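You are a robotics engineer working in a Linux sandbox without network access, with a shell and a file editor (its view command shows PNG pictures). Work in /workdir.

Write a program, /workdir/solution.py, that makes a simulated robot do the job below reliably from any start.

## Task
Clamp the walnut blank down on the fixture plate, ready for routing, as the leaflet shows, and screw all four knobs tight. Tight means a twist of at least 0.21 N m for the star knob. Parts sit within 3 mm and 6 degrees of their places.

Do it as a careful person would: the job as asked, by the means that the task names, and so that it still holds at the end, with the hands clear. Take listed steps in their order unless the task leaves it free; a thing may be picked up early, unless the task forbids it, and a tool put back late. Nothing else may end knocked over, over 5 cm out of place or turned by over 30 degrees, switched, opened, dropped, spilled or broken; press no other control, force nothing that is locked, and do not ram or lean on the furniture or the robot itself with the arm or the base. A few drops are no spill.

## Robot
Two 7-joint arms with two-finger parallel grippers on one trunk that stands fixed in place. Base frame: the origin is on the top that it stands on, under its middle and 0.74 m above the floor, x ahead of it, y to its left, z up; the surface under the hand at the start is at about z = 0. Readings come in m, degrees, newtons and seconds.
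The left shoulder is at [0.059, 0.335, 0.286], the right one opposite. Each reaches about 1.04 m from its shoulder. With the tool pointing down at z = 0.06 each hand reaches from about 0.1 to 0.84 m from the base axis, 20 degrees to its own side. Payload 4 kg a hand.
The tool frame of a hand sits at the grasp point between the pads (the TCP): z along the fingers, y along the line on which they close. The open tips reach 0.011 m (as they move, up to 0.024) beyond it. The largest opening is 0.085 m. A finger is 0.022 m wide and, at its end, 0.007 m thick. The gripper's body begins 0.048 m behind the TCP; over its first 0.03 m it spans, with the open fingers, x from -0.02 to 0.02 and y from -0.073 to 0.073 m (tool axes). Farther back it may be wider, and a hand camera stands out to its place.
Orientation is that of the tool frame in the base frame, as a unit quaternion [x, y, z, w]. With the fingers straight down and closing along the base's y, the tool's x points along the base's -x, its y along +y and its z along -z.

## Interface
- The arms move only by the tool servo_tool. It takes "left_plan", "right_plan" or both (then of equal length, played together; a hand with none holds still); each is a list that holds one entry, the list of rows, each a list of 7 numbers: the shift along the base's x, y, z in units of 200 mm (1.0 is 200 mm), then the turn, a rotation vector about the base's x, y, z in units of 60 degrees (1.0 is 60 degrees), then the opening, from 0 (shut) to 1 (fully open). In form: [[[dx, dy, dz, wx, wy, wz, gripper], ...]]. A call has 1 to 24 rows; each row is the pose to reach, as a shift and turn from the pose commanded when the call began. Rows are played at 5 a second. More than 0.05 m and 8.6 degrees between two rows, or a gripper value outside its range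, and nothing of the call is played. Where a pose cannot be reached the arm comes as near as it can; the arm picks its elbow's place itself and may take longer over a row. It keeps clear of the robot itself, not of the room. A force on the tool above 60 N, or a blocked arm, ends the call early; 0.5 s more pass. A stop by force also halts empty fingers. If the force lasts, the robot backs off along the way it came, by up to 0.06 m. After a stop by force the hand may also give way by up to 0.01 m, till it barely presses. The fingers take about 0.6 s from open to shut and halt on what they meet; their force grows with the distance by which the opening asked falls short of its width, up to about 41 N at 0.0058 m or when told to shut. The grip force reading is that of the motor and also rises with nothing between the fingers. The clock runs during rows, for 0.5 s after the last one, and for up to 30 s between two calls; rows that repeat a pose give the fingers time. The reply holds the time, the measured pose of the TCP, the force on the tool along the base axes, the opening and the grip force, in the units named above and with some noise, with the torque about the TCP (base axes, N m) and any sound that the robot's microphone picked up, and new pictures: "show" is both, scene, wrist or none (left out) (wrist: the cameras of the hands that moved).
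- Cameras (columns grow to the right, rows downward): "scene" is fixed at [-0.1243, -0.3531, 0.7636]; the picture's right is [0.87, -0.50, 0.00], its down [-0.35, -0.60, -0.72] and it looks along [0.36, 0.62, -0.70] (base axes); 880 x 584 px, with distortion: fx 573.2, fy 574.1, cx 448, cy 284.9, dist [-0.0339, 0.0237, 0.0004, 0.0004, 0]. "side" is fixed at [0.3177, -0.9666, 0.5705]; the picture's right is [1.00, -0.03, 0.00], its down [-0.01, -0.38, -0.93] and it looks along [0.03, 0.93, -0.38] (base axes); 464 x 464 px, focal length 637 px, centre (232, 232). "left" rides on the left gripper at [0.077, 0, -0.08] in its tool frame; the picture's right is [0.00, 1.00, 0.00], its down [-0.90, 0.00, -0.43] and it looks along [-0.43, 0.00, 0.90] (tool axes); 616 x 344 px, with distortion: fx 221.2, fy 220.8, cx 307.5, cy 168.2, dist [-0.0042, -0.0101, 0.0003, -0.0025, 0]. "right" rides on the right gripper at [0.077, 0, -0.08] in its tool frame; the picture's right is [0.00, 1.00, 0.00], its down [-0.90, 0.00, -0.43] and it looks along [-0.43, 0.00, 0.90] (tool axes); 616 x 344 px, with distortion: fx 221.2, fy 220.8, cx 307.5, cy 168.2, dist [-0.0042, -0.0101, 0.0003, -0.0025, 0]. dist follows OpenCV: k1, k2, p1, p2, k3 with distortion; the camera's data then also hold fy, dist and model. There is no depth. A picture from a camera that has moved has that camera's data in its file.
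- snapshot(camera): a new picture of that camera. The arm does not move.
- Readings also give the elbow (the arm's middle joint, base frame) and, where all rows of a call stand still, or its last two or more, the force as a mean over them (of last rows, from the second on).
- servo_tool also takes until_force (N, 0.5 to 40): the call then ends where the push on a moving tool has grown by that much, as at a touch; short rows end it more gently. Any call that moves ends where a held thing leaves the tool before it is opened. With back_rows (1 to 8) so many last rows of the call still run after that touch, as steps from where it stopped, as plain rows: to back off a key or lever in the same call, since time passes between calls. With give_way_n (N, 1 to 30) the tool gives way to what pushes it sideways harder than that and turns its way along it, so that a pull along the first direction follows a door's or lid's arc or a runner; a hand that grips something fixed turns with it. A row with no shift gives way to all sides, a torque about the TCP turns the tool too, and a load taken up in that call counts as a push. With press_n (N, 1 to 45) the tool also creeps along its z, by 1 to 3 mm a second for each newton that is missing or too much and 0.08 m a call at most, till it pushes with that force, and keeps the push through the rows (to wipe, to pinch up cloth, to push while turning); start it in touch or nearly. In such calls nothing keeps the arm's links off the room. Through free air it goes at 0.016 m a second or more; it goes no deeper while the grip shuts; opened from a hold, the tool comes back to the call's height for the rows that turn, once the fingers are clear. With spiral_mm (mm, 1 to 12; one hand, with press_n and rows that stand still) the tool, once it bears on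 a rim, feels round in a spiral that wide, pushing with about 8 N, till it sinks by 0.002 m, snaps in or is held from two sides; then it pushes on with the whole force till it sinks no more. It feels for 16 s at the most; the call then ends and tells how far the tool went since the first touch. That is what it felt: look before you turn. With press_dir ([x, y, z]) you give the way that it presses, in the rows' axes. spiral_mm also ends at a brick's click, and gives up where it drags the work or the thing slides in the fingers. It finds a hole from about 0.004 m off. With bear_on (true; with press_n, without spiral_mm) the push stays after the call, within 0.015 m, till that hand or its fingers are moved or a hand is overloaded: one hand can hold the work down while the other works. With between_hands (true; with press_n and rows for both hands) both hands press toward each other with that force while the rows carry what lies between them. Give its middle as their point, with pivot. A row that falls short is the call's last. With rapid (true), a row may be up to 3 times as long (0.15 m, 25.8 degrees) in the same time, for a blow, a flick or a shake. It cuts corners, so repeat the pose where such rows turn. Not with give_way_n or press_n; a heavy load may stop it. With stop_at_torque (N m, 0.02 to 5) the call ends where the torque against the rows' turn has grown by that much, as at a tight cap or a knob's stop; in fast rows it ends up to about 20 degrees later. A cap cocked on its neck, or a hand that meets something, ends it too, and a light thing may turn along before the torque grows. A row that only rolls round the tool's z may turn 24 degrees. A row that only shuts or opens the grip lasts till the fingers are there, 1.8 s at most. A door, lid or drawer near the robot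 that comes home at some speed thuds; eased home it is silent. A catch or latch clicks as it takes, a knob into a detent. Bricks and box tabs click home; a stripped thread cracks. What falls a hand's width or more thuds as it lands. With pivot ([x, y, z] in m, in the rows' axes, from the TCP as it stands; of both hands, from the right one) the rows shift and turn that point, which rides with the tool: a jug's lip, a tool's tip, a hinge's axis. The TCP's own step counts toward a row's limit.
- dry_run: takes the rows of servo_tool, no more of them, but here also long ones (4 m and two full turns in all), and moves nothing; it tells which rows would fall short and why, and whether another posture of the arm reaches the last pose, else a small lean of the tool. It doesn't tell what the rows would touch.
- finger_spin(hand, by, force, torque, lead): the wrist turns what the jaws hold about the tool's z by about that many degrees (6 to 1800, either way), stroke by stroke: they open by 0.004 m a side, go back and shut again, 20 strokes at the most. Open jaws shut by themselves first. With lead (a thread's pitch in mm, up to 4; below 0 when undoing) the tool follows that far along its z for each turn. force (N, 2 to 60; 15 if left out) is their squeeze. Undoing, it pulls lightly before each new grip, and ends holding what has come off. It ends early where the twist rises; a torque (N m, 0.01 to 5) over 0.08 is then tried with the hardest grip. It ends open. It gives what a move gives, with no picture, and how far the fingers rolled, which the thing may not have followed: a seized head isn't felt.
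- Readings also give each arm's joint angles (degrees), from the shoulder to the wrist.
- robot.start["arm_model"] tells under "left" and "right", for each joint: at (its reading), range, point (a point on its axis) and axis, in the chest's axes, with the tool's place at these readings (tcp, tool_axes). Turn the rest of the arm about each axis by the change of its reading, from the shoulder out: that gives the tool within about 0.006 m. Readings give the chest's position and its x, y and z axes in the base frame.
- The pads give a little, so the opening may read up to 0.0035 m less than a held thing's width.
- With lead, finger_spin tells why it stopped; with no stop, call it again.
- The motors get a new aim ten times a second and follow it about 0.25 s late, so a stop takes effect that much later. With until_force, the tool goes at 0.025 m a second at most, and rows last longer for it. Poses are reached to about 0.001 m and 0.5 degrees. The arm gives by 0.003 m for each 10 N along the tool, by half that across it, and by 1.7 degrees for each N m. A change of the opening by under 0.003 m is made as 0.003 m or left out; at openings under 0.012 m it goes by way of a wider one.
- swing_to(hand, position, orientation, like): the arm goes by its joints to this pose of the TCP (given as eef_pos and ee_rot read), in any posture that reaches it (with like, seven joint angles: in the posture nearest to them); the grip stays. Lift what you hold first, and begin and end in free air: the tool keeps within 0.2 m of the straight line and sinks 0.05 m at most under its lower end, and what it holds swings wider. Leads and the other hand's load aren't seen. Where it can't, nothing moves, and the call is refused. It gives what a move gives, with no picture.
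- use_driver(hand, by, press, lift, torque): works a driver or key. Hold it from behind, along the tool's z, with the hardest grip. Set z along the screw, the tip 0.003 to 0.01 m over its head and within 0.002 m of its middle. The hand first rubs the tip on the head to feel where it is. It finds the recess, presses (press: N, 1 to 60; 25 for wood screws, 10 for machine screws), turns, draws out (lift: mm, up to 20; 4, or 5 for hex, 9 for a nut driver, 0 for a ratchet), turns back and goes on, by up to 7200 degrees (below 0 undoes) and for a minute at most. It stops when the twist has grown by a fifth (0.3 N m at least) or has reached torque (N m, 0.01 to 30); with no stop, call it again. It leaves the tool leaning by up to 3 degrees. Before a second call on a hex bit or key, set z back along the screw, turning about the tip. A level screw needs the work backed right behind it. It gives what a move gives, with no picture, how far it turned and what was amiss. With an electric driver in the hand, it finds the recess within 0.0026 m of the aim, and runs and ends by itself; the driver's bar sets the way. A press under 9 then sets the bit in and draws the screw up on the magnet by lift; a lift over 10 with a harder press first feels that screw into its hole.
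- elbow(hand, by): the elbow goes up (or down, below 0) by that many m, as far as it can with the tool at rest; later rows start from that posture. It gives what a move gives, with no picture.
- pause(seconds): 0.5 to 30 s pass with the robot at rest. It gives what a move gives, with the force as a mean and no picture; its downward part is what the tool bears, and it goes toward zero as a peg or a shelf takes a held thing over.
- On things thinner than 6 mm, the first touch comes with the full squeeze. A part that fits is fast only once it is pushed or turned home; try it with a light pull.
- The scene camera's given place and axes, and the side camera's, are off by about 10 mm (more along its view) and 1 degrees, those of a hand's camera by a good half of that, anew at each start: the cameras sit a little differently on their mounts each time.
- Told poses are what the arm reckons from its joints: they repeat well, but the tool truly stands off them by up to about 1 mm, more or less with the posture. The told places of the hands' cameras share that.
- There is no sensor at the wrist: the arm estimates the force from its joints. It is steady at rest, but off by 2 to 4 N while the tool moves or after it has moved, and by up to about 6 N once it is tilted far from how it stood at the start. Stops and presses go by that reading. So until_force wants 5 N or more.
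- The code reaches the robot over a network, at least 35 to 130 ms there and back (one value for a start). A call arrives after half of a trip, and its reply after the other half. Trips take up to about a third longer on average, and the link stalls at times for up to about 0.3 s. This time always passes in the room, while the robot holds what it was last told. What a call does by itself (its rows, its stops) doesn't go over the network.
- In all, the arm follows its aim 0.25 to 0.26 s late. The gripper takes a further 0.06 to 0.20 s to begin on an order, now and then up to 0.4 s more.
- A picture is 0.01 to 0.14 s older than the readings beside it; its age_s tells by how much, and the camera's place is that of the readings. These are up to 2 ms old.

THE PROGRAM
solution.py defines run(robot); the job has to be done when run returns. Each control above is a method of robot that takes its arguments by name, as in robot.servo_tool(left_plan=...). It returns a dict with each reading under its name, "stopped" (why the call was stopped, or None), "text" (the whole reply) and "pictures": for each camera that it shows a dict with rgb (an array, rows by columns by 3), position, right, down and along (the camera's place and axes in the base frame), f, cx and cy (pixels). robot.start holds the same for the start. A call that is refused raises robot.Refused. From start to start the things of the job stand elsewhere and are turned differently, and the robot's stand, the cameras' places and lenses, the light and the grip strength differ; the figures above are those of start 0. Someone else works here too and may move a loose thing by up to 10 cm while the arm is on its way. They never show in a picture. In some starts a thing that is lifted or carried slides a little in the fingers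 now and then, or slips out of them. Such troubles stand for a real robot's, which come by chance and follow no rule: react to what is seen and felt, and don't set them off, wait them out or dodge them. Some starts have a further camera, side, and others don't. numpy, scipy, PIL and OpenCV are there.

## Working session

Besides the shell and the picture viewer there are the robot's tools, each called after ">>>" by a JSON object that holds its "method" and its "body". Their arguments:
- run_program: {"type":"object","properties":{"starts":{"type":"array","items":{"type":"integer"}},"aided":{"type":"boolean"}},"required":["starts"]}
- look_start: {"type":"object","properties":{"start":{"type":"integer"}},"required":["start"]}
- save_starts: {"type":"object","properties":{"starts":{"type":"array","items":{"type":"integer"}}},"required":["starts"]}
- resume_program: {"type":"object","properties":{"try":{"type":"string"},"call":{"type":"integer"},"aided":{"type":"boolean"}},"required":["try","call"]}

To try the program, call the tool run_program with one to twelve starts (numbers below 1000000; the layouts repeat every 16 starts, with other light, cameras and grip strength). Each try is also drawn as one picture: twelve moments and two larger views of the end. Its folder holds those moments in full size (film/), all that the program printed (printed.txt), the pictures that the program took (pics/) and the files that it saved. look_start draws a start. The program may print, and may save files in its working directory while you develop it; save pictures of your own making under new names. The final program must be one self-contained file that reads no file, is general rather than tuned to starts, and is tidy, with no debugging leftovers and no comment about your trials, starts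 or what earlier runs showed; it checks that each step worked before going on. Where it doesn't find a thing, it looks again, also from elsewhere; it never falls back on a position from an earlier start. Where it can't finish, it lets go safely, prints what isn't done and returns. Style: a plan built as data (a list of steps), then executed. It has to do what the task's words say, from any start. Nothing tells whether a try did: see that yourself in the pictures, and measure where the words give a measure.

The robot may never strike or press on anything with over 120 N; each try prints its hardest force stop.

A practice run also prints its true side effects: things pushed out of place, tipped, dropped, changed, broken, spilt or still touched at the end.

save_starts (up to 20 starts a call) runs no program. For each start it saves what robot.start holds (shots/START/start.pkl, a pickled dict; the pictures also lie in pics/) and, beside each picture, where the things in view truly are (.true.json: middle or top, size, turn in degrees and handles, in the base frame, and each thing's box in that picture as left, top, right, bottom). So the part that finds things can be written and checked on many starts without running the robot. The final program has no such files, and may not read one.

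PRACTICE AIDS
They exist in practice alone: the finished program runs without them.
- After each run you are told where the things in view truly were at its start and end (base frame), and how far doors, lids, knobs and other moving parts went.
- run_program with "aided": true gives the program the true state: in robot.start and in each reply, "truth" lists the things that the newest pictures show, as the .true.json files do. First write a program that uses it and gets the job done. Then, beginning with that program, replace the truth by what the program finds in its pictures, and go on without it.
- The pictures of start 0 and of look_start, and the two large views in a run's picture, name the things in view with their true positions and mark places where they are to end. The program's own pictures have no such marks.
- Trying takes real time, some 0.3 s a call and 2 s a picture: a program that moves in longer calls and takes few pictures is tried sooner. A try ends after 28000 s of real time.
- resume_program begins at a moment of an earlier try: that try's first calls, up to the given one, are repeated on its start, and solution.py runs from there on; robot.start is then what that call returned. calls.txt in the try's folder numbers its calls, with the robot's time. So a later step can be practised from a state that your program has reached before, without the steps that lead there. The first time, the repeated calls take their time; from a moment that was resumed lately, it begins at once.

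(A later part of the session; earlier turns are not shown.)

```bash
cd /workdir && ls && wc -l src/* dev.py && cat src/a_base.py src/b_shapes.py
```

```text
cal.pkl
dev.py
geo0.py
geo1.py
geo2.py
geo3.py
mont.py
pics
runs
shots
solution.py
src
start0
t1.py
t2.py
t3.py
t4.py
t5.py
v
vv.py
x1.pkl
x2.pkl
  156 src/a_base.py
  222 src/b_shapes.py
  218 src/c_vision.py
  178 src/d_find.py
   54 dev.py
  828 total
"""Clamp the walnut blank on the fixture plate: pins, blank, heel blocks, straps, knobs.

Poses are 4x4 matrices in the base frame, lengths are metres, and angles are
radians unless a name or a comment says degrees.
"""
import itertools
from dataclasses import dataclass, field

import cv2
import numpy as np
from scipy.optimize import least_squares
from scipy.spatial import ConvexHull
from scipy.spatial.transform import Rotation

MM = 0.001
DEG = np.pi / 180
HANDS = ("left", "right")
UP = np.array([0.0, 0.0, 1.0])


class Trouble(Exception):
    """A step did not go as planned."""


# ---------------------------------------------------------------- poses

def pose(position=(0, 0, 0), rotation=None):
    out = np.eye(4)
    out[:3, 3] = position
    if rotation is not None:
        out[:3, :3] = rotation
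    return out


def turn(vector):
    return Rotation.from_rotvec(vector).as_matrix()


def turn_vector(rotation):
    return Rotation.from_matrix(rotation).as_rotvec()


def flat_pose(x, y, z=0.0, yaw=0.0):
    return pose((x, y, z), turn(UP * yaw))


def inverse(frame):
    return pose(-frame[:3, :3].T @ frame[:3, 3], frame[:3, :3].T)


def carry(frame, points):
    return np.asarray(points) @ frame[:3, :3].T + frame[:3, 3]


def shifted(frame, by):
    return pose(frame[:3, 3] + by, frame[:3, :3])


def raised(frame, height):
    return shifted(frame, UP * height)


def nudged(frame, step):
    """The frame after a small shift and turn (six numbers) along its own axes."""
    return frame @ pose(step[:3], turn(step[3:]))


def difference(frame, other):
    """The six numbers that nudge frame onto other."""
    between = inverse(frame) @ other
    return np.r_[between[:3, 3], turn_vector(between[:3, :3])]


def flat_distance(a, b):
    return float(np.linalg.norm(a[:2, 3] - b[:2, 3]))


def unit(vectors):
    return vectors / np.maximum(np.linalg.norm(vectors, axis=-1, keepdims=True), 1e-12)


def wrap(angle):
    return (angle + np.pi) % (2 * np.pi) - np.pi


def pointing_down(yaw, tilt=0.0):
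    """Tool axes with the fingers down, turned about the upright and leaning about the closing line."""
    return turn(UP * yaw) @ turn([0, tilt, 0]) @ np.diag([-1.0, 1.0, -1.0])


# ---------------------------------------------------------------- kinematics

class Chain:
    """The joints of one arm, solved for many poses at once with the elbow upright."""

    FREE = [0, 1, 3, 4, 5, 6]

    def __init__(self, model, chest):
        self.home = np.radians(model["at"])
        self.limits = np.radians(model["range"])
        self.points = np.array(model["point"]) + chest
        self.axes = unit(np.array(model["axis"]))
        axes = Rotation.from_matrix(np.array(model["tool_axes"]).T).as_matrix()
        self.tool = pose(np.array(model["tcp"]) + chest, axes)
        self.shoulder = np.r_[self.points[0, :2], self.points[1, 2]]
        self.upper = np.linalg.norm(self.points[3] - self.points[1])
        self.fore = np.linalg.norm(self.points[5] - self.points[3])
        self.hand = np.linalg.norm(self.tool[:3, 3] - self.points[5])

    def forward(self, joints):
        """Tool poses, and each joint's point and axis, for rows of joint angles."""
        joints = np.atleast_2d(joints)
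        frame = np.tile(np.eye(4), (len(joints), 1, 1))
        points, axes = [], []
        for k, (point, axis) in enumerate(zip(self.points, self.axes)):
            points.append(frame[:, :3, :3] @ point + frame[:, :3, 3])
            axes.append(frame[:, :3, :3] @ axis)
            step = np.tile(np.eye(4), (len(joints), 1, 1))
            step[:, :3, :3] = turn(np.outer(joints[:, k] - self.home[k], axis))
            step[:, :3, 3] = point - step[:, :3, :3] @ point
            frame = frame @ step
        return frame @ self.tool, np.stack(points, 1), np.stack(axes, 1)

    def links(self, joints):
        """The foot, shoulder, elbow, wrist and a point over the palm, for rows of joint angles."""
        tools, points, _ = self.forward(joints)
        foot = points[:, 0] * [1, 1, 0]
        return np.stack([foot, points[:, 1], points[:, 3], points[:, 5], tools[:, :3, 3] - 0.1 * tools[:, :3, 2]], 1)

    def solve(self, tools):
        """Joint angles for the tool poses, and how far (radians) each stays inside its limits."""
        tools = np.asarray(tools).reshape(-1, 4, 4)
        wrist = tools[:, :3, 3] - self.hand * tools[:, :3, 2] - self.shoulder
        reach = np.clip(np.linalg.norm(wrist, axis=1), 0.15, self.upper + self.fore - 0.002)
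        bend = np.arccos((reach ** 2 - self.upper ** 2 - self.fore ** 2) / (2 * self.upper * self.fore))
        lean = np.arctan2(np.hypot(wrist[:, 0], wrist[:, 1]), wrist[:, 2])
        joints = np.zeros((len(tools), 7))
        joints[:, 0] = np.arctan2(wrist[:, 1], wrist[:, 0]) * self.axes[0, 2]
        joints[:, 1] = lean - np.arctan2(self.fore * np.sin(bend), self.upper + self.fore * np.cos(bend))
        joints[:, 3] = bend
        joints[:, 5] = np.maximum(np.pi - joints[:, 1] - bend, 0.5)
        now, _, axes = self.forward(joints)
        sine = np.sum(np.cross(now[:, :3, 0], tools[:, :3, 0]) * axes[:, 6], 1)
        joints[:, 6] = np.arctan2(sine, np.sum(now[:, :3, 0] * tools[:, :3, 0], 1))
        for _ in range(10):
            now, points, axes = self.forward(joints)
            miss = np.c_[tools[:, :3, 3] - now[:, :3, 3],
                         turn_vector(tools[:, :3, :3] @ now[:, :3, :3].transpose(0, 2, 1))]
            slopes = np.concatenate([np.cross(axes, now[:, None, :3, 3] - points), axes], 2)[:, self.FREE]
            normal = slopes @ slopes.transpose(0, 2, 1) + 1e-5 * np.eye(6)
            step = np.linalg.solve(normal, slopes @ miss[..., None])[..., 0]
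            joints[:, self.FREE] += np.clip(step, -0.5, 0.5)
        joints = wrap(joints)
        room = np.minimum(joints - self.limits[:, 0], self.limits[:, 1] - joints).min(1)
        room = np.minimum(room, np.minimum(joints[:, 3], joints[:, 5]) - 15 * DEG)
        return joints, np.where(np.linalg.norm(miss, axis=1) < 1e-3, room, -1.0)


# ---------------------------------------------------------------- shapes

class Solid:
    """A convex body: the points p with planes @ (p, 1) <= 0."""

    def __init__(self, corners, planes=None):
        self.corners = np.asarray(corners, float).reshape(-1, 3)
        if planes is None:
            planes = np.unique(ConvexHull(self.corners).equations.round(6), axis=0)
        self.planes = planes
        self.middle = (self.corners.min(0) + self.corners.max(0)) / 2
        self.radius = np.linalg.norm(self.corners - self.middle, axis=1).max()

    def at(self, frame):
        return Solid(carry(frame, self.corners), self.planes @ inverse(frame))

    def distance(self, points):
        """A lower bound of the distance, below zero inside."""
        return (points @ self.planes[:, :3].T + self.planes[:, 3]).max(-1)

    def crossing(self, starts, steps, grow=0.0):
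        """Where the lines start + t * step enter and leave, as values of t."""
        outside = starts @ self.planes[:, :3].T + self.planes[:, 3] - grow
        rate = steps @ self.planes[:, :3].T
        rate = np.where(np.abs(rate) < 1e-9, 1e-9, rate)
        t = -outside / rate
        return np.where(rate < 0, t, -np.inf).max(-1), np.where(rate > 0, t, np.inf).min(-1)

    def hides(self, eye, points, grow=0.0):
        rays, hidden = points - eye, np.zeros(len(points), bool)
        along = np.clip(rays @ (self.middle - eye) / np.sum(rays * rays, 1), 0, 1)
        near = np.sum((eye + along[:, None] * rays - self.middle) ** 2, 1) < (self.radius + 2 * MM) ** 2
        if near.any():
            enter, leave = self.crossing(eye, rays[near], grow)
            hidden[near] = (enter < leave) & (enter < 1) & (leave > 0)
        return hidden


class Shape:
    """Points along a thing's edges, with the faces that meet there, and its convex bodies."""

    def __init__(self, slack=0.4 * MM):
        self.rows, self.solids, self.slack = [], [], slack

    def edge(self, a, b, face, other, spacing, dark_inside=False):
        count = max(1, round(np.linalg.norm(b - a) / spacing))
        weight = np.linalg.norm(b - a) / count
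        for t in (np.arange(count) + 0.5) / count:
            self.rows.append(np.r_[a + t * (b - a), unit(b - a), face, other, dark_inside, weight])

    def loft(self, rings, spacing=2.5 * MM, solid=True):
        """A body through the rings, each of them anticlockwise seen from the next."""
        rings = np.asarray(rings, float)
        ahead = np.roll(rings, -1, 1)
        axis = unit(np.cross(rings[0], ahead[0]).sum(0))
        faces = unit(np.cross(ahead[1:] - rings[:-1], rings[1:] - ahead[:-1]))
        bands = np.concatenate([np.broadcast_to(-axis, rings[:1].shape), faces,
                                np.broadcast_to(axis, rings[:1].shape)])
        for i, k in itertools.product(range(len(rings)), range(rings.shape[1])):
            self.edge(rings[i, k], ahead[i, k], bands[i, k], bands[i + 1, k], spacing)
            if i:
                self.edge(rings[i - 1, k], rings[i, k], faces[i - 1, k - 1], faces[i - 1, k], spacing)
        if solid:
            self.solids.append(Solid(rings))
        return self

    def opening(self, ring, spacing=2.5 * MM):
        """The rim of a dark hollow, anticlockwise seen from outside."""
        ahead = np.roll(ring, -1, 0)
        face = unit(np.cross(ring, ahead).sum(0))
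        for a, b in zip(ring, ahead):
            self.edge(a, b, face, face, spacing, True)
        return self

    def finish(self):
        rows = np.array(self.rows)
        self.points, self.tangents = rows[:, 0:3], rows[:, 3:6]
        self.faces, self.others = rows[:, 6:9], rows[:, 9:12]
        self.hollow, self.lengths = rows[:, 12] > 0, rows[:, 13]
        self.crease = np.sum(self.faces * self.others, 1) < 0.6
        self.corners = np.vstack([solid.corners for solid in self.solids])
        self.middle = (self.corners.min(0) + self.corners.max(0)) / 2
        self.radius = np.linalg.norm(self.corners - self.middle, axis=1).max()
        return self

    def at(self, frame):
        return [solid.at(frame) for solid in self.solids]

    def outline(self, eye):
        """The edge points seen from eye (in the shape's frame), and which of them lie on its contour."""
        sight = eye - self.points
        front, other = np.sum(self.faces * sight, 1) > 0, np.sum(self.others * sight, 1) > 0
        contour = front != other
        chosen = np.flatnonzero(contour | (front & other & (self.crease | self.hollow)))
        for solid in self.solids:
            chosen = chosen[~solid.hides(eye, self.points[chosen], -self.slack)]
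        return chosen, contour[chosen]


def circle(radius, z, x=0.0, y=0.0, count=24, lobe=0.0):
    """A ring given in millimetres; lobe is the height of its six waves."""
    angles = np.arange(count) * 2 * np.pi / count
    radii = radius + lobe * np.cos(6 * angles)
    return np.c_[x + radii * np.cos(angles), y + radii * np.sin(angles), np.full(count, z)] * MM


def oblong(half_x, half_y, z, x=0.0, y=0.0):
    return np.array([[x + i * half_x, y + j * half_y, z] for i, j in ((1, 1), (-1, 1), (-1, -1), (1, -1))]) * MM


def slab(half_x, half_y, low, high, x=0.0, y=0.0):
    return [oblong(half_x, half_y, z, x, y) for z in (low, high)]


def extruded(profile, half_width):
    """Two rings from an anticlockwise (x, z) profile in millimetres, drawn along y."""
    return [np.array([[x, y, z] for x, z in profile]) * MM for y in (half_width, -half_width)]


# Sizes in millimetres, in the plate's frame: x runs along the straps, y along the blank.
PLATE_TOP, PIN_DEPTH, POCKET_DEPTH, STUD_TOP, BLANK_HEIGHT, STRAP_HEIGHT = 24, 18, 7, 61.5, 19, 12
PIN_Y, STUD_X, STUD_Y, POCKET_X = 84, 48, 45, 80
HOLDER_PINS, HOLDER_FLOOR = 26, 4
CORNERS = ((1, 1), (-1, -1), (1, -1), (-1, 1))


def plate_shape():
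    shape = Shape().loft(slab(104.7, 124.8, 0, PLATE_TOP), 7 * MM)
    for i, j in CORNERS:
        shape.opening(oblong(10.6, 20.6, PLATE_TOP, i * POCKET_X, j * STUD_Y), 3.5 * MM)
        shape.solids.append(Solid([circle(4.3, z, i * STUD_X, j * STUD_Y, 10) for z in (PLATE_TOP, STUD_TOP)]))
    for j in (1, -1):
        shape.opening(circle(6.2, PLATE_TOP, 0, j * PIN_Y, 16))
    return shape.finish()


def blank_shape():
    shape = Shape().loft(slab(100, 28, 0, BLANK_HEIGHT), 4 * MM)
    for x in (PIN_Y, -PIN_Y):
        shape.opening(circle(6.5, BLANK_HEIGHT, x, 0, 16)).opening(circle(6.5, 0, x, 0, 16)[::-1])
    return shape.finish()


def block_shape():
    half = [(18.5, 0), (20, 1.5), (20, 33), (14.5, 33), (12.8, 31), (12.8, 26)]
    shape = Shape().loft(extruded(half + [(-x, z) for x, z in half[::-1]], 10), 2 * MM, solid=False)
    shape.solids = [Solid(slab(20, 10, 0, 26)), Solid(slab(3.3, 10, 20, 33, 16.7)), Solid(slab(3.3, 10, 20, 33, -16.7))]
    shape.slack = 1.2 * MM
    return shape.finish()


def strap_shape():
    """The origin is under the hole, and the nose points along x."""
    shape = Shape().loft(extruded([(-44, 0), (31, 0), (31, 4), (17, STRAP_HEIGHT), (-44, STRAP_HEIGHT)], 12))
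    return shape.opening(circle(4.7, STRAP_HEIGHT, count=14)).opening(circle(4.7, 0, count=14)[::-1]).finish()


def knob_shape():
    head = [circle(radius, z, count=48, lobe=lobe)
            for radius, z, lobe in ((13, 11.5, 0), (15.4, 13, 1.3), (15.4, 24, 1.3), (13, 27, 1.2))]
    shape = Shape(1.3 * MM).loft(head, solid=False).loft([circle(9, 0), circle(9, 11.5)])
    shape.solids.append(Solid([ring[np.isin(np.arange(48) % 8, (0, 1, 7))] for ring in head]))
    return shape.finish()


def pin_shape():
    return Shape().loft([circle(r, z) for r, z in ((5, 0), (6, 1.5), (6, 48.5), (5, 50))], 2 * MM).finish()


def holder_shape():
    return Shape().loft(slab(40, 14, 0, 17)).finish()


def leaflet_shape():
    """The origin is in the middle of the lower edge, and the sheet leans back along x."""
    return Shape().loft(extruded([(0, 1), (3, 0), (147, 264), (144, 265)], 211), 8 * MM).finish()


SHAPES = {"plate": plate_shape(), "blank": blank_shape(), "block": block_shape(), "strap": strap_shape(),
          "knob": knob_shape(), "pin": pin_shape(), "holder": holder_shape(), "leaflet": leaflet_shape()}


# ---------------------------------------------------------------- the robot's own shape

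OPEN = 0.085


def tip_reach(gap):
    """How far the fingertips stand beyond the tool's origin: they advance as they close."""
    return np.sqrt(0.0571 ** 2 - (gap / 2 - 0.005) ** 2) - 0.0325


def finger_solids(gap):
    """The fingers and their links in the tool's frame."""
    half, tip = gap / 2 / MM, tip_reach(gap) / MM
    crank = 63 + 0.14 * half
    outlines = [(11, [(half, tip), (half + 7, tip), (half + 13, tip - 22), (half + 13, tip - 38), (half, tip - 38)]),
                (13.5, [(half + 2, tip - 38), (half + 14, tip - 34), (half + 31, tip - 47), (half + 31, tip - 57),
                        (half + 2, tip - 52)]),
                (19.5, [(half + 2, tip - 44), (half + 12, tip - 42), (20, -82), (6, -76)]),
                (13.5, [(half + 19, tip - 53), (half + 31, tip - 48), (crank + 4, -76), (crank, -95), (30, -95)])]
    return [Solid(np.array([[x, side * y, z] for x in (width, -width) for y, z in outline]) * MM)
            for side in (1, -1) for width, outline in outlines]


def rod(a, b, radius):
    """An eight-sided body round the line from a to b."""
    along = unit(b - a)
    across = unit(np.cross(along, [0.6, 0.64, 0.48]))
    ring = turn(np.outer(np.arange(8) * np.pi / 4, along)) @ across * radius * 1.08
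    return Solid(np.vstack([a + ring, b + ring]))


PALM = Solid(np.vstack([oblong(20, 30, -64), oblong(31, 38, -84), circle(40, -110, count=12), circle(42, -150, count=12)]))
HOUSINGS = [Solid(slab(17, 22, -118, -72, 90)), Solid(slab(25, 12, -140, -105, 60)), Solid(slab(19, 22, -148, -98, -57)),
            Solid(slab(24, 46, -195, -145, 64)), Solid([circle(46, z, count=12) for z in (-150, -350)])]
MAST = (np.array([0.0, 0.0, 0.1]), np.array([-0.18, 0.0, 0.8]), 0.02)
TRUNK = [Solid([circle(48, 0, count=16), circle(48, 50, count=16)]), Solid(slab(35, 30, 50, 90)),
         Solid(slab(88, 26, 82, 104, -18)), rod(*MAST)]
ARM_RADIUS = 0.05
```

```bash
cd /workdir && cat src/c_vision.py src/d_find.py
```

```text
# ---------------------------------------------------------------- pictures

class View:
    """One picture of a hand camera. mounts maps each hand to its camera's correction."""

    def __init__(self, picture, hand, tool, gap, mounts, arms=()):
        self.hand, self.tool, self.gap, self.mounts = hand, tool, gap, mounts
        self.rgb = np.ascontiguousarray(picture["rgb"][..., :3])
        self.image = cv2.GaussianBlur(self.rgb.astype(np.float32), (0, 0), 0.7)
        axes = np.array([picture["right"], picture["down"], picture["along"]]).T
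        self.told = pose(picture["position"], Rotation.from_matrix(axes).as_matrix())
        self.focal = np.array([picture["f"], picture.get("fy", picture["f"])])
        self.centre = np.array([picture["cx"], picture["cy"]])
        self.lens = np.array(picture.get("dist", np.zeros(5)), float)
        self.size = np.array(self.rgb.shape[1::-1])
        self.fingers = [solid.at(tool) for solid in finger_solids(gap) + [PALM]]
        self.robot = self.fingers + TRUNK + list(arms)

    @property
    def camera(self):
        return nudged(self.told, self.mounts[self.hand])

    def project(self, points):
        """Pixel positions of the points, and whether each lies within the picture."""
        local = carry(inverse(self.camera), points)
        depth = np.maximum(local[..., 2], 1e-3)
        x, y = np.clip(local[..., 0] / depth, -1.8, 1.8), np.clip(local[..., 1] / depth, -1.1, 1.1)
        k1, k2, p1, p2, k3 = self.lens
        r2 = x * x + y * y
        radial = 1 + r2 * (k1 + r2 * (k2 + r2 * k3))
        pixels = np.stack([x * radial + 2 * p1 * x * y + p2 * (r2 + 2 * x * x),
                           y * radial + p1 * (r2 + 2 * y * y) + 2 * p2 * x * y], -1) * self.focal + self.centre
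        return pixels, (local[..., 2] > 0.02) & np.all((pixels > 3) & (pixels < self.size - 4), -1)

    def on_level(self, pixels, height):
        """The points at that height which the pixels show."""
        matrix = np.array([[self.focal[0], 0, self.centre[0]], [0, self.focal[1], self.centre[1]], [0, 0, 1]])
        flat = cv2.undistortPoints(np.asarray(pixels, float).reshape(-1, 1, 2), matrix, self.lens)[:, 0]
        camera = self.camera
        rays = np.c_[flat, np.ones(len(flat))] @ camera[:3, :3].T
        return camera[:3, 3] + rays * ((height - camera[2, 3]) / np.minimum(rays[:, 2], -0.05))[:, None]

    def sees(self, points, blockers=()):
        """Which points lie in the picture and are hidden neither by the robot nor by the blockers."""
        seen, eye = self.project(points)[1], self.camera[:3, 3]
        for solid in self.robot:
            seen &= ~solid.hides(eye, points, 0.8 * MM)
        for solid in blockers:
            seen &= ~solid.hides(eye, points, 0.0)
        return seen

    def covered(self, solids, grow=0):
        """A mask of the pixels that the solids cover."""
        mask, camera = np.zeros(self.rgb.shape[:2], np.uint8), inverse(self.camera)
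        for solid in solids:
            corners = solid.corners[carry(camera, solid.corners)[:, 2] > 0.005]
            if len(corners) >= 3:
                pairs = corners[np.linspace(0, len(corners) - 1, min(len(corners), 16)).astype(int)]
                points = np.vstack([corners, ((pairs[:, None] + pairs) / 2).reshape(-1, 3)])
                cv2.fillConvexPoly(mask, cv2.convexHull(self.project(points)[0].round().astype(np.int32)), 1)
        return cv2.dilate(mask, np.ones((2 * grow + 1,) * 2, np.uint8)) > 0


def sample(image, pixels, how=cv2.INTER_LINEAR):
    """The image's values at a 2-D grid of pixel positions."""
    pixels = pixels.astype(np.float32)
    return cv2.remap(image, pixels[..., 0], pixels[..., 1], how, borderMode=cv2.BORDER_REPLICATE)


def edge_normals(view, points, tangents):
    """Pixel positions of edge points, and unit normals to the left of the edge seen from outside."""
    pixels = view.project(points)[0]
    along = (view.project(points + 1e-4 * tangents)[0] - pixels) / 1e-4
    return pixels, unit(np.c_[along[:, 1], -along[:, 0]]), np.linalg.norm(along, axis=1)


def find_edges(view, pixels, normals, hollow, reach):
    """The offset along each normal of the best edge within reach pixels, and that edge's contrast."""
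    steps = np.arange(-reach - 1.5, reach + 1.51, 0.5)
    line = pixels[:, None] + steps[:, None] * normals[:, None]
    sideways = np.c_[-normals[:, 1], normals[:, 0]][:, None]
    profile = sum(sample(view.image, line + k * sideways, cv2.INTER_CUBIC) for k in (-0.8, 0, 0.8)) / 3
    slope = profile[:, 2:] - profile[:, :-2]
    strength = np.where(hollow[:, None], -slope.sum(2) / np.sqrt(3), np.linalg.norm(slope, axis=2))
    before, here, after = strength[:, :-2], strength[:, 1:-1], strength[:, 2:]
    peaks = np.where((here >= before) & (here >= after), np.maximum(here, 0), 0)
    best = np.argmax(np.sqrt(peaks) * np.exp(-0.5 * (steps[2:-2] / reach) ** 2), 1)[:, None]
    before, here, after, peak = (np.take_along_axis(a, best, 1)[:, 0] for a in (before, here, after, peaks))
    return steps[2:-2][best[:, 0]] + 0.25 * (before - after) / np.minimum(before - 2 * here + after, -1e-6), peak


@dataclass
class Fit:
    pose: np.ndarray
    support: float      # share of the visible edges that the picture bears out
    visible: float      # share of the edges that are in sight
    information: np.ndarray


def fit(shape, start, views, spread, axes=None, blockers=(), reaches=(5, 3, 2, 1.5, 1.5)):
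    """Move the shape until its edges lie on those of the pictures.

    spread holds the expected shifts and turns along the axes of the frame axes.
    """
    axes = pose(carry(start, shape.middle)) if axes is None else axes
    local, prior = inverse(axes) @ start, np.diag(1 / np.square(spread))
    step, normal, support, visible = np.zeros(6), prior, 0.0, 0.0
    for reach in reaches:
        now = nudged(axes, step) @ local
        slopes, misses, weights, lengths, whole = [], [], [], [], 1e-9
        for view in views:
            camera = view.camera
            chosen, _ = shape.outline(carry(inverse(now), camera[:3, 3]))
            whole += shape.lengths[chosen].sum()
            chosen = chosen[view.sees(carry(now, shape.points[chosen]), blockers)]
            if not len(chosen):
                continue
            points = carry(now, shape.points[chosen])
            pixels, normals, scale = edge_normals(view, points, shape.tangents[chosen] @ now[:3, :3].T)
            offsets, contrast = find_edges(view, pixels, normals, shape.hollow[chosen], reach)
            seen = carry(inverse(camera), points)
            pull = normals * view.focal / seen[:, 2:]
            pull = np.c_[pull, -np.sum(pull * seen[:, :2], 1) / seen[:, 2]] @ camera[:3, :3].T @ axes[:3, :3]
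            slopes.append(np.c_[pull, np.cross(carry(inverse(axes), points) - step[:3], pull)])
            misses.append(offsets)
            lengths.append(np.c_[shape.lengths[chosen], shape.lengths[chosen] * scale])
            weights.append(np.clip((contrast - 2.5) / 8, 0, 1))
        if not slopes:
            return Fit(now, 0.0, 0.0, prior)
        slopes, misses, weights, lengths = map(np.concatenate, (slopes, misses, weights, lengths))
        share = np.minimum(lengths[:, 1] / 4, 1)
        change = np.zeros(6)
        for _ in range(4):
            trust = weights * share / (1 + ((misses - slopes @ change) / (0.3 * reach)) ** 2) ** 2 / 0.4 ** 2
            normal = slopes.T @ (trust[:, None] * slopes) + prior
            change = np.linalg.solve(normal, slopes.T @ (trust * misses) - prior @ step)
        step = step + change
        agree = np.clip(2 * weights, 0, 1) * np.exp(-0.5 * ((misses - slopes @ change) / 0.7) ** 2)
        support, visible = float(agree @ lengths[:, 1] / lengths[:, 1].sum()), lengths[:, 0].sum() / whole
    return Fit(nudged(axes, step) @ local, support, visible, normal)


def spread(x, y, z, about_x, about_y, about_z):
    """Expected shifts in millimetres and turns in degrees, as fit takes them."""
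    return np.r_[np.array([x, y, z]) * MM, np.array([about_x, about_y, about_z]) * DEG]


LYING = spread(10, 10, 0.7, 0.2, 0.2, 20)


def calibrate(views, plate, blockers=()):
    """Find a hand camera's correction and the plate's pose from several views of the plate."""
    hand, mounts, shape = views[0].hand, views[0].mounts, SHAPES["plate"]
    sightings = []
    for view in views:
        rough = search(shape, plate, view, 0.016, np.arange(-2, 3) * DEG)[1]
        seen = fit(shape, rough, [view], spread(8, 8, 5, 1, 1, 2), rough, blockers, (4, 3, 2, 1.5, 1.5))
        if seen.support > 0.45 and seen.visible > 0.45:
            lever = np.eye(6)
            lever[:3, 3:] = np.cross(np.eye(3), -carry(inverse(seen.pose), view.camera[:3, 3]))
            noise = lever @ np.diag(spread(0.15, 0.15, 0.15, 0.04, 0.04, 0.04) ** 2) @ lever.T
            weight = np.linalg.inv(np.linalg.cholesky(np.linalg.inv(seen.information) + noise))
            sightings.append((view.told, inverse(view.camera) @ seen.pose, weight))
    level = flat_pose(*plate[:2, 3], yaw=np.arctan2(plate[1, 0], plate[0, 0]))

    def misses(x):
        rows = [weight @ difference(nudged(level, x[6:]), nudged(told, x[:6]) @ seen) for told, seen, weight in sightings]
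        return np.concatenate(rows + [x / np.r_[spread(5, 5, 5, 0.6, 0.6, 0.6), spread(30, 30, 0.5, 0.08, 0.08, 10)]])

    result = least_squares(misses, np.r_[mounts[hand], np.zeros(6)], x_scale=MM, loss="soft_l1", f_scale=2.0)
    mounts[hand] = result.x[:6]
    doubt = np.sqrt(np.diag(np.linalg.inv(result.jac.T @ result.jac)))[:3].max()
    return nudged(level, result.x[6:]), doubt


def gradient(view):
    """The picture's gradient, at each pixel from the colour that changes most."""
    if not hasattr(view, "gradient"):
        gx, gy = (cv2.Sobel(view.image, cv2.CV_32F, *d, scale=1 / 8) for d in ((1, 0), (0, 1)))
        best = np.argmax(gx * gx + gy * gy, 2)[..., None]
        both = np.concatenate([np.take_along_axis(g, best, 2) for g in (gx, gy)], 2)
        view.gradient = both / np.sqrt(np.sum(both * both, 2, keepdims=True) + 4.0 ** 2)
    return view.gradient


def search(shape, start, view, within, yaws, colour=None):
    """The best match of the shape near start, shifted level by up to within and turned by one of yaws.

    colour is a map of how well each pixel suits the thing. Returns the score and the pose.
    """
    middle = carry(start, shape.middle)
    eye = view.camera[:3, 3]
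    pitch = 1.2 * np.linalg.norm(eye - middle) / view.focal[0]
    span = np.arange(-(within // pitch), within // pitch + 1) * pitch
    shifts = np.array([[x, y, 0] for x in span for y in span])
    best = (-1.0, start)
    for yaw in yaws:
        now = pose(middle, turn(UP * yaw)) @ shifted(start, -middle)
        chosen, contour = shape.outline(carry(inverse(now), eye))
        seen = view.sees(carry(now, shape.points[chosen]))
        if seen.sum() < max(6, 0.3 * len(seen)):
            continue
        chosen, contour = chosen[seen][::1 + seen.sum() // 120], contour[seen][::1 + seen.sum() // 120]
        points = carry(now, shape.points[chosen])
        _, normals, scale = edge_normals(view, points, shape.tangents[chosen] @ now[:3, :3].T)
        weights = scale * shape.lengths[chosen] * np.where(contour | shape.hollow[chosen], 1, 0.5)
        pixels = view.project(points + shifts[:, None])[0]
        across = np.sum(sample(gradient(view), pixels) * normals, 2)
        score = np.where(shape.hollow[chosen], -across * np.abs(across), across ** 2) @ weights / weights.sum()
        if colour is not None:
            inner = middle + 0.75 * (points - middle)
            score = 0.65 * score + 0.35 * sample(colour, view.project(inner + shifts[:, None])[0]).mean(1)
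        k = np.argmax(score)
        if score[k] > best[0]:
            best = (float(score[k]), shifted(now, shifts[k]))
    return best


# ---------------------------------------------------------------- finding things

class Grid:
    """Level cells over the bench: rows run along x and columns along y."""

    def __init__(self, pitch, low=(-0.14, -0.85), high=(0.86, 1.2)):
        self.pitch, self.low = pitch, np.array(low)
        self.shape = tuple(np.ceil((np.array(high) - low) / pitch).astype(int))

    def points(self, height):
        cells = np.moveaxis(np.indices(self.shape), 0, -1)
        return np.concatenate([self.place(cells), np.full(self.shape + (1,), height)], -1)

    def place(self, cells):
        return self.low + (np.asarray(cells) + 0.5) * self.pitch

    def cells(self, points):
        cells = np.clip((points[..., :2] - self.low) / self.pitch, 0, np.array(self.shape) - 1).astype(int)
        return cells[..., 0], cells[..., 1]


def find_plate(views):
    """The plate's pose, found by the dark pattern of its pockets and holes, or None."""
    grid, shape, found = Grid(3 * MM), SHAPES["plate"], []
    pattern = Grid(3 * MM, (-0.105, -0.105), (0.105, 0.105)).points(0)
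    for view in views:
        pixels, inside = view.project(grid.points(PLATE_TOP * MM))
        shade = np.log(view.image.sum(2) + 30)
        level = sample(shade, pixels)
        dents = np.clip(cv2.morphologyEx(level, cv2.MORPH_CLOSE, np.ones((11, 11))) - level, 0, 0.35) * inside
        matches = []
        for yaw in np.arange(-90, 90, 6) * DEG:
            x, y = np.abs(pattern @ turn(UP * yaw) / MM).transpose(2, 0, 1)[:2]
            dark = (np.abs(x - POCKET_X) < 10.6) & (np.abs(y - STUD_Y) < 20.6) | (np.hypot(x, y - PIN_Y) < 6.2)
            match = cv2.matchTemplate(dents.astype(np.float32), dark.astype(np.float32), cv2.TM_CCOEFF_NORMED)
            cell = np.unravel_index(np.argmax(match), match.shape)
            matches.append((match[cell], flat_pose(*grid.place(np.add(cell, (len(dark) - 1) / 2)), yaw=yaw)))
        match, start = max(matches, key=lambda item: item[0])
        if match > 0.35:
            start = search(shape, start, view, 0.006, np.arange(-4, 5) * DEG)[1]
            seen = fit(shape, start, [view], spread(8, 8, 4, 0.7, 0.7, 3), reaches=(3, 2, 1.5))
            found.append((seen.support * seen.visible, seen.pose))
    score, plate = max(found, key=lambda item: item[0], default=(0, None))
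    return flat_pose(*plate[:2, 3], yaw=np.arctan2(plate[1, 0], plate[0, 0])) if score > 0.45 else None


def tints(view):
    """Redness, blueness and brightness (logarithms) of each pixel against those of the bench's wood."""
    if not hasattr(view, "tints"):
        red, green, blue = np.log(view.image + 8).transpose(2, 0, 1)
        red, blue = red - green, blue - green
        warmth = red - blue
        wood = (warmth > 0.6 * np.percentile(warmth, 85)) & ~view.covered(view.fingers, 3)
        wood &= green > np.median(green[wood]) - 0.5
        small = [cv2.resize(a, None, fx=1 / 8, fy=1 / 8, interpolation=cv2.INTER_AREA)
                 for a in (wood * green, wood.astype(np.float32))]
        light, weight = (cv2.GaussianBlur(a, (0, 0), 3) for a in small)
        light = cv2.resize((light + 0.02 * np.median(green[wood])) / (weight + 0.02), tuple(view.size))
        view.tints = red - np.median(red[wood]), blue - np.median(blue[wood]), green - light
    return view.tints


def ramp(values, low, high):
    return np.clip((values - low) / (high - low), 0, 1).astype(np.float32)


def colour_map(view, kind):
    """How well each pixel's colour suits that kind of thing, from 0 to 1."""
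    red, blue, light = tints(view)
    grey = blue - red
    if kind == "strap":
        return ramp(grey, 0.85, 1.25)
    if kind == "knob":
        return ramp(grey, 0.25, 0.42) * ramp(grey, 1.1, 0.9) * ramp(light, 0.1, -0.2) * ramp(red + blue, -0.12, -0.03)
    if kind == "holder":
        return ramp(red + blue, -0.04, -0.14) * ramp(red, -0.22, -0.32) * ramp(grey, 1.2, 1.0)
    if kind == "blank":
        return ramp(red + blue, 0.04, 0.13) * ramp(grey, 0.3, 0.15) * ramp(light, 0.05, -0.1)
    width = 0.1 * view.focal[0] / view.camera[2, 3]
    small = cv2.resize(view.rgb[..., 2], None, fx=15 / width, fy=15 / width, interpolation=cv2.INTER_AREA)
    around = cv2.resize(cv2.medianBlur(small, 15), tuple(view.size)).astype(np.float32)
    paler = ramp(np.log((view.image[..., 2] + 8) / (around + 8)), 0.08, 0.28)
    return paler * ramp(grey, 0.02, 0.16) * ramp(grey, 0.75, 0.55) if kind == "block" else paler * ramp(grey, 0.3, 0.45)


def mosaic(views, maps, grid, height, blockers=()):
    """The mean of the views' maps over the cells of a level, and how many views see each cell."""
    points, total, count = grid.points(height), 0.0, 0.0
    for view, values in zip(views, maps):
        pixels, inside = view.project(points)
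        hidden = view.covered(view.robot + list(blockers), 1).astype(np.float32)
        seen = inside & (sample(hidden, pixels) < 0.5)
        total, count = total + seen * sample(values, pixels), count + seen
    return (total / np.maximum(count, 1)).astype(np.float32), count


def peaks(values, apart, least, most):
    """Up to most cells of the highest values above least, at least apart cells from each other."""
    values, found = values.copy(), []
    while len(found) < most and values.max() > least:
        found.append(np.unravel_index(np.argmax(values), values.shape))
        cv2.circle(values, (int(found[-1][1]), int(found[-1][0])), round(apart), -1.0, -1)
    return found


@dataclass(eq=False)
class Thing:
    kind: str
    pose: np.ndarray
    score: float = 1.0
    placed: bool = False

    @property
    def shape(self):
        return SHAPES[self.kind]

    @property
    def middle(self):
        return carry(self.pose, self.shape.middle)

    def solids(self):
        return self.shape.at(self.pose)


def inner_colour(thing, views, maps, blockers=()):
    """How well the pixels inside the thing's outline suit its colour."""
    shape, values = thing.shape, []
    for view, colour in zip(views, maps):
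        points = carry(thing.pose, shape.middle + 0.7 * (shape.points[::3] - shape.middle))
        points = points[view.sees(points, blockers) & (points[:, 2] >= thing.middle[2])]
        if len(points):
            values.extend(sample(colour, view.project(points)[0][None])[0])
    return float(np.mean(values)) if values else 0.0


# For each kind: the radius of its patch of colour, the reach of the search round it, and the turns to try.
LOOKS = {"strap": (0.014, 0.018, np.arange(0, 360, 10)), "knob": (0.012, 0.009, np.arange(0, 60, 12)),
         "block": (0.012, 0.012, np.arange(0, 180, 12)), "blank": (0.05, 0.03, np.arange(0, 180, 6)),
         "holder": (0.022, 0.015, np.arange(0, 180, 8))}


def find_things(kind, views, blockers=(), most=8):
    """Things of that kind which stand upright on the bench, the likeliest first."""
    shape, grid, (radius, within, yaws) = SHAPES[kind], Grid(3 * MM), LOOKS[kind]
    maps = [colour_map(view, kind) for view in views]
    height = 0.85 * shape.corners[:, 2].max()
    level, _ = mosaic(views, maps, grid, height, [solid for solid in blockers if solid.radius > 0.1])
    heat = cv2.GaussianBlur(level, (0, 0), 0.6 * radius / grid.pitch)
    heat -= 0.7 * cv2.GaussianBlur(level, (0, 0), 2.5 * radius / grid.pitch)
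    found = []
    for cell in peaks(heat, (shape.radius + 0.006) / grid.pitch, 0.16, most):
        start = flat_pose(*(grid.place(cell) - shape.middle[:2]))
        ring = carry(start, shape.middle) + circle(shape.radius / MM * 0.7, 0, count=12)
        ranks = [view.sees(ring, blockers).mean() ** 3 * unit(view.camera[:3, 3] - ring[0])[2]
                 / np.linalg.norm(view.camera[:3, 3] - ring[0]) for view in views]
        order = [k for k in np.argsort(ranks)[::-1][:4] if ranks[k] > 0.2 * max(ranks)]
        if not order:
            continue
        _, start = search(shape, start, views[order[0]], within, yaws * DEG, maps[order[0]])
        thing = judge(kind, start, [views[k] for k in order], [maps[k] for k in order], blockers)
        found.append(thing)
    found.sort(key=lambda thing: -thing.score)
    return [thing for k, thing in enumerate(found)
            if not any(np.linalg.norm(thing.middle - other.middle) < 0.7 * shape.radius for other in found[:k])]


def judge(kind, start, views, maps, blockers=()):
    """The thing fitted to the views, scored by its edges and its colour. A strap is tried both ways round."""
    shape, middle = SHAPES[kind], carry(start, SHAPES[kind].middle)
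    starts = [start] + [pose(middle, turn(UP * np.pi)) @ shifted(start, -middle)] * (kind == "strap")
    seen = max((fit(shape, start, views, LYING, None, blockers, (3, 2, 1.5, 1.5)) for start in starts),
               key=lambda seen: seen.support)
    thing = Thing(kind, seen.pose)
    colour = inner_colour(thing, views, maps, blockers)
    thing.score = seen.support * min(1.0, 0.3 + colour) * min(1.0, 0.4 + seen.visible)
    return thing
```

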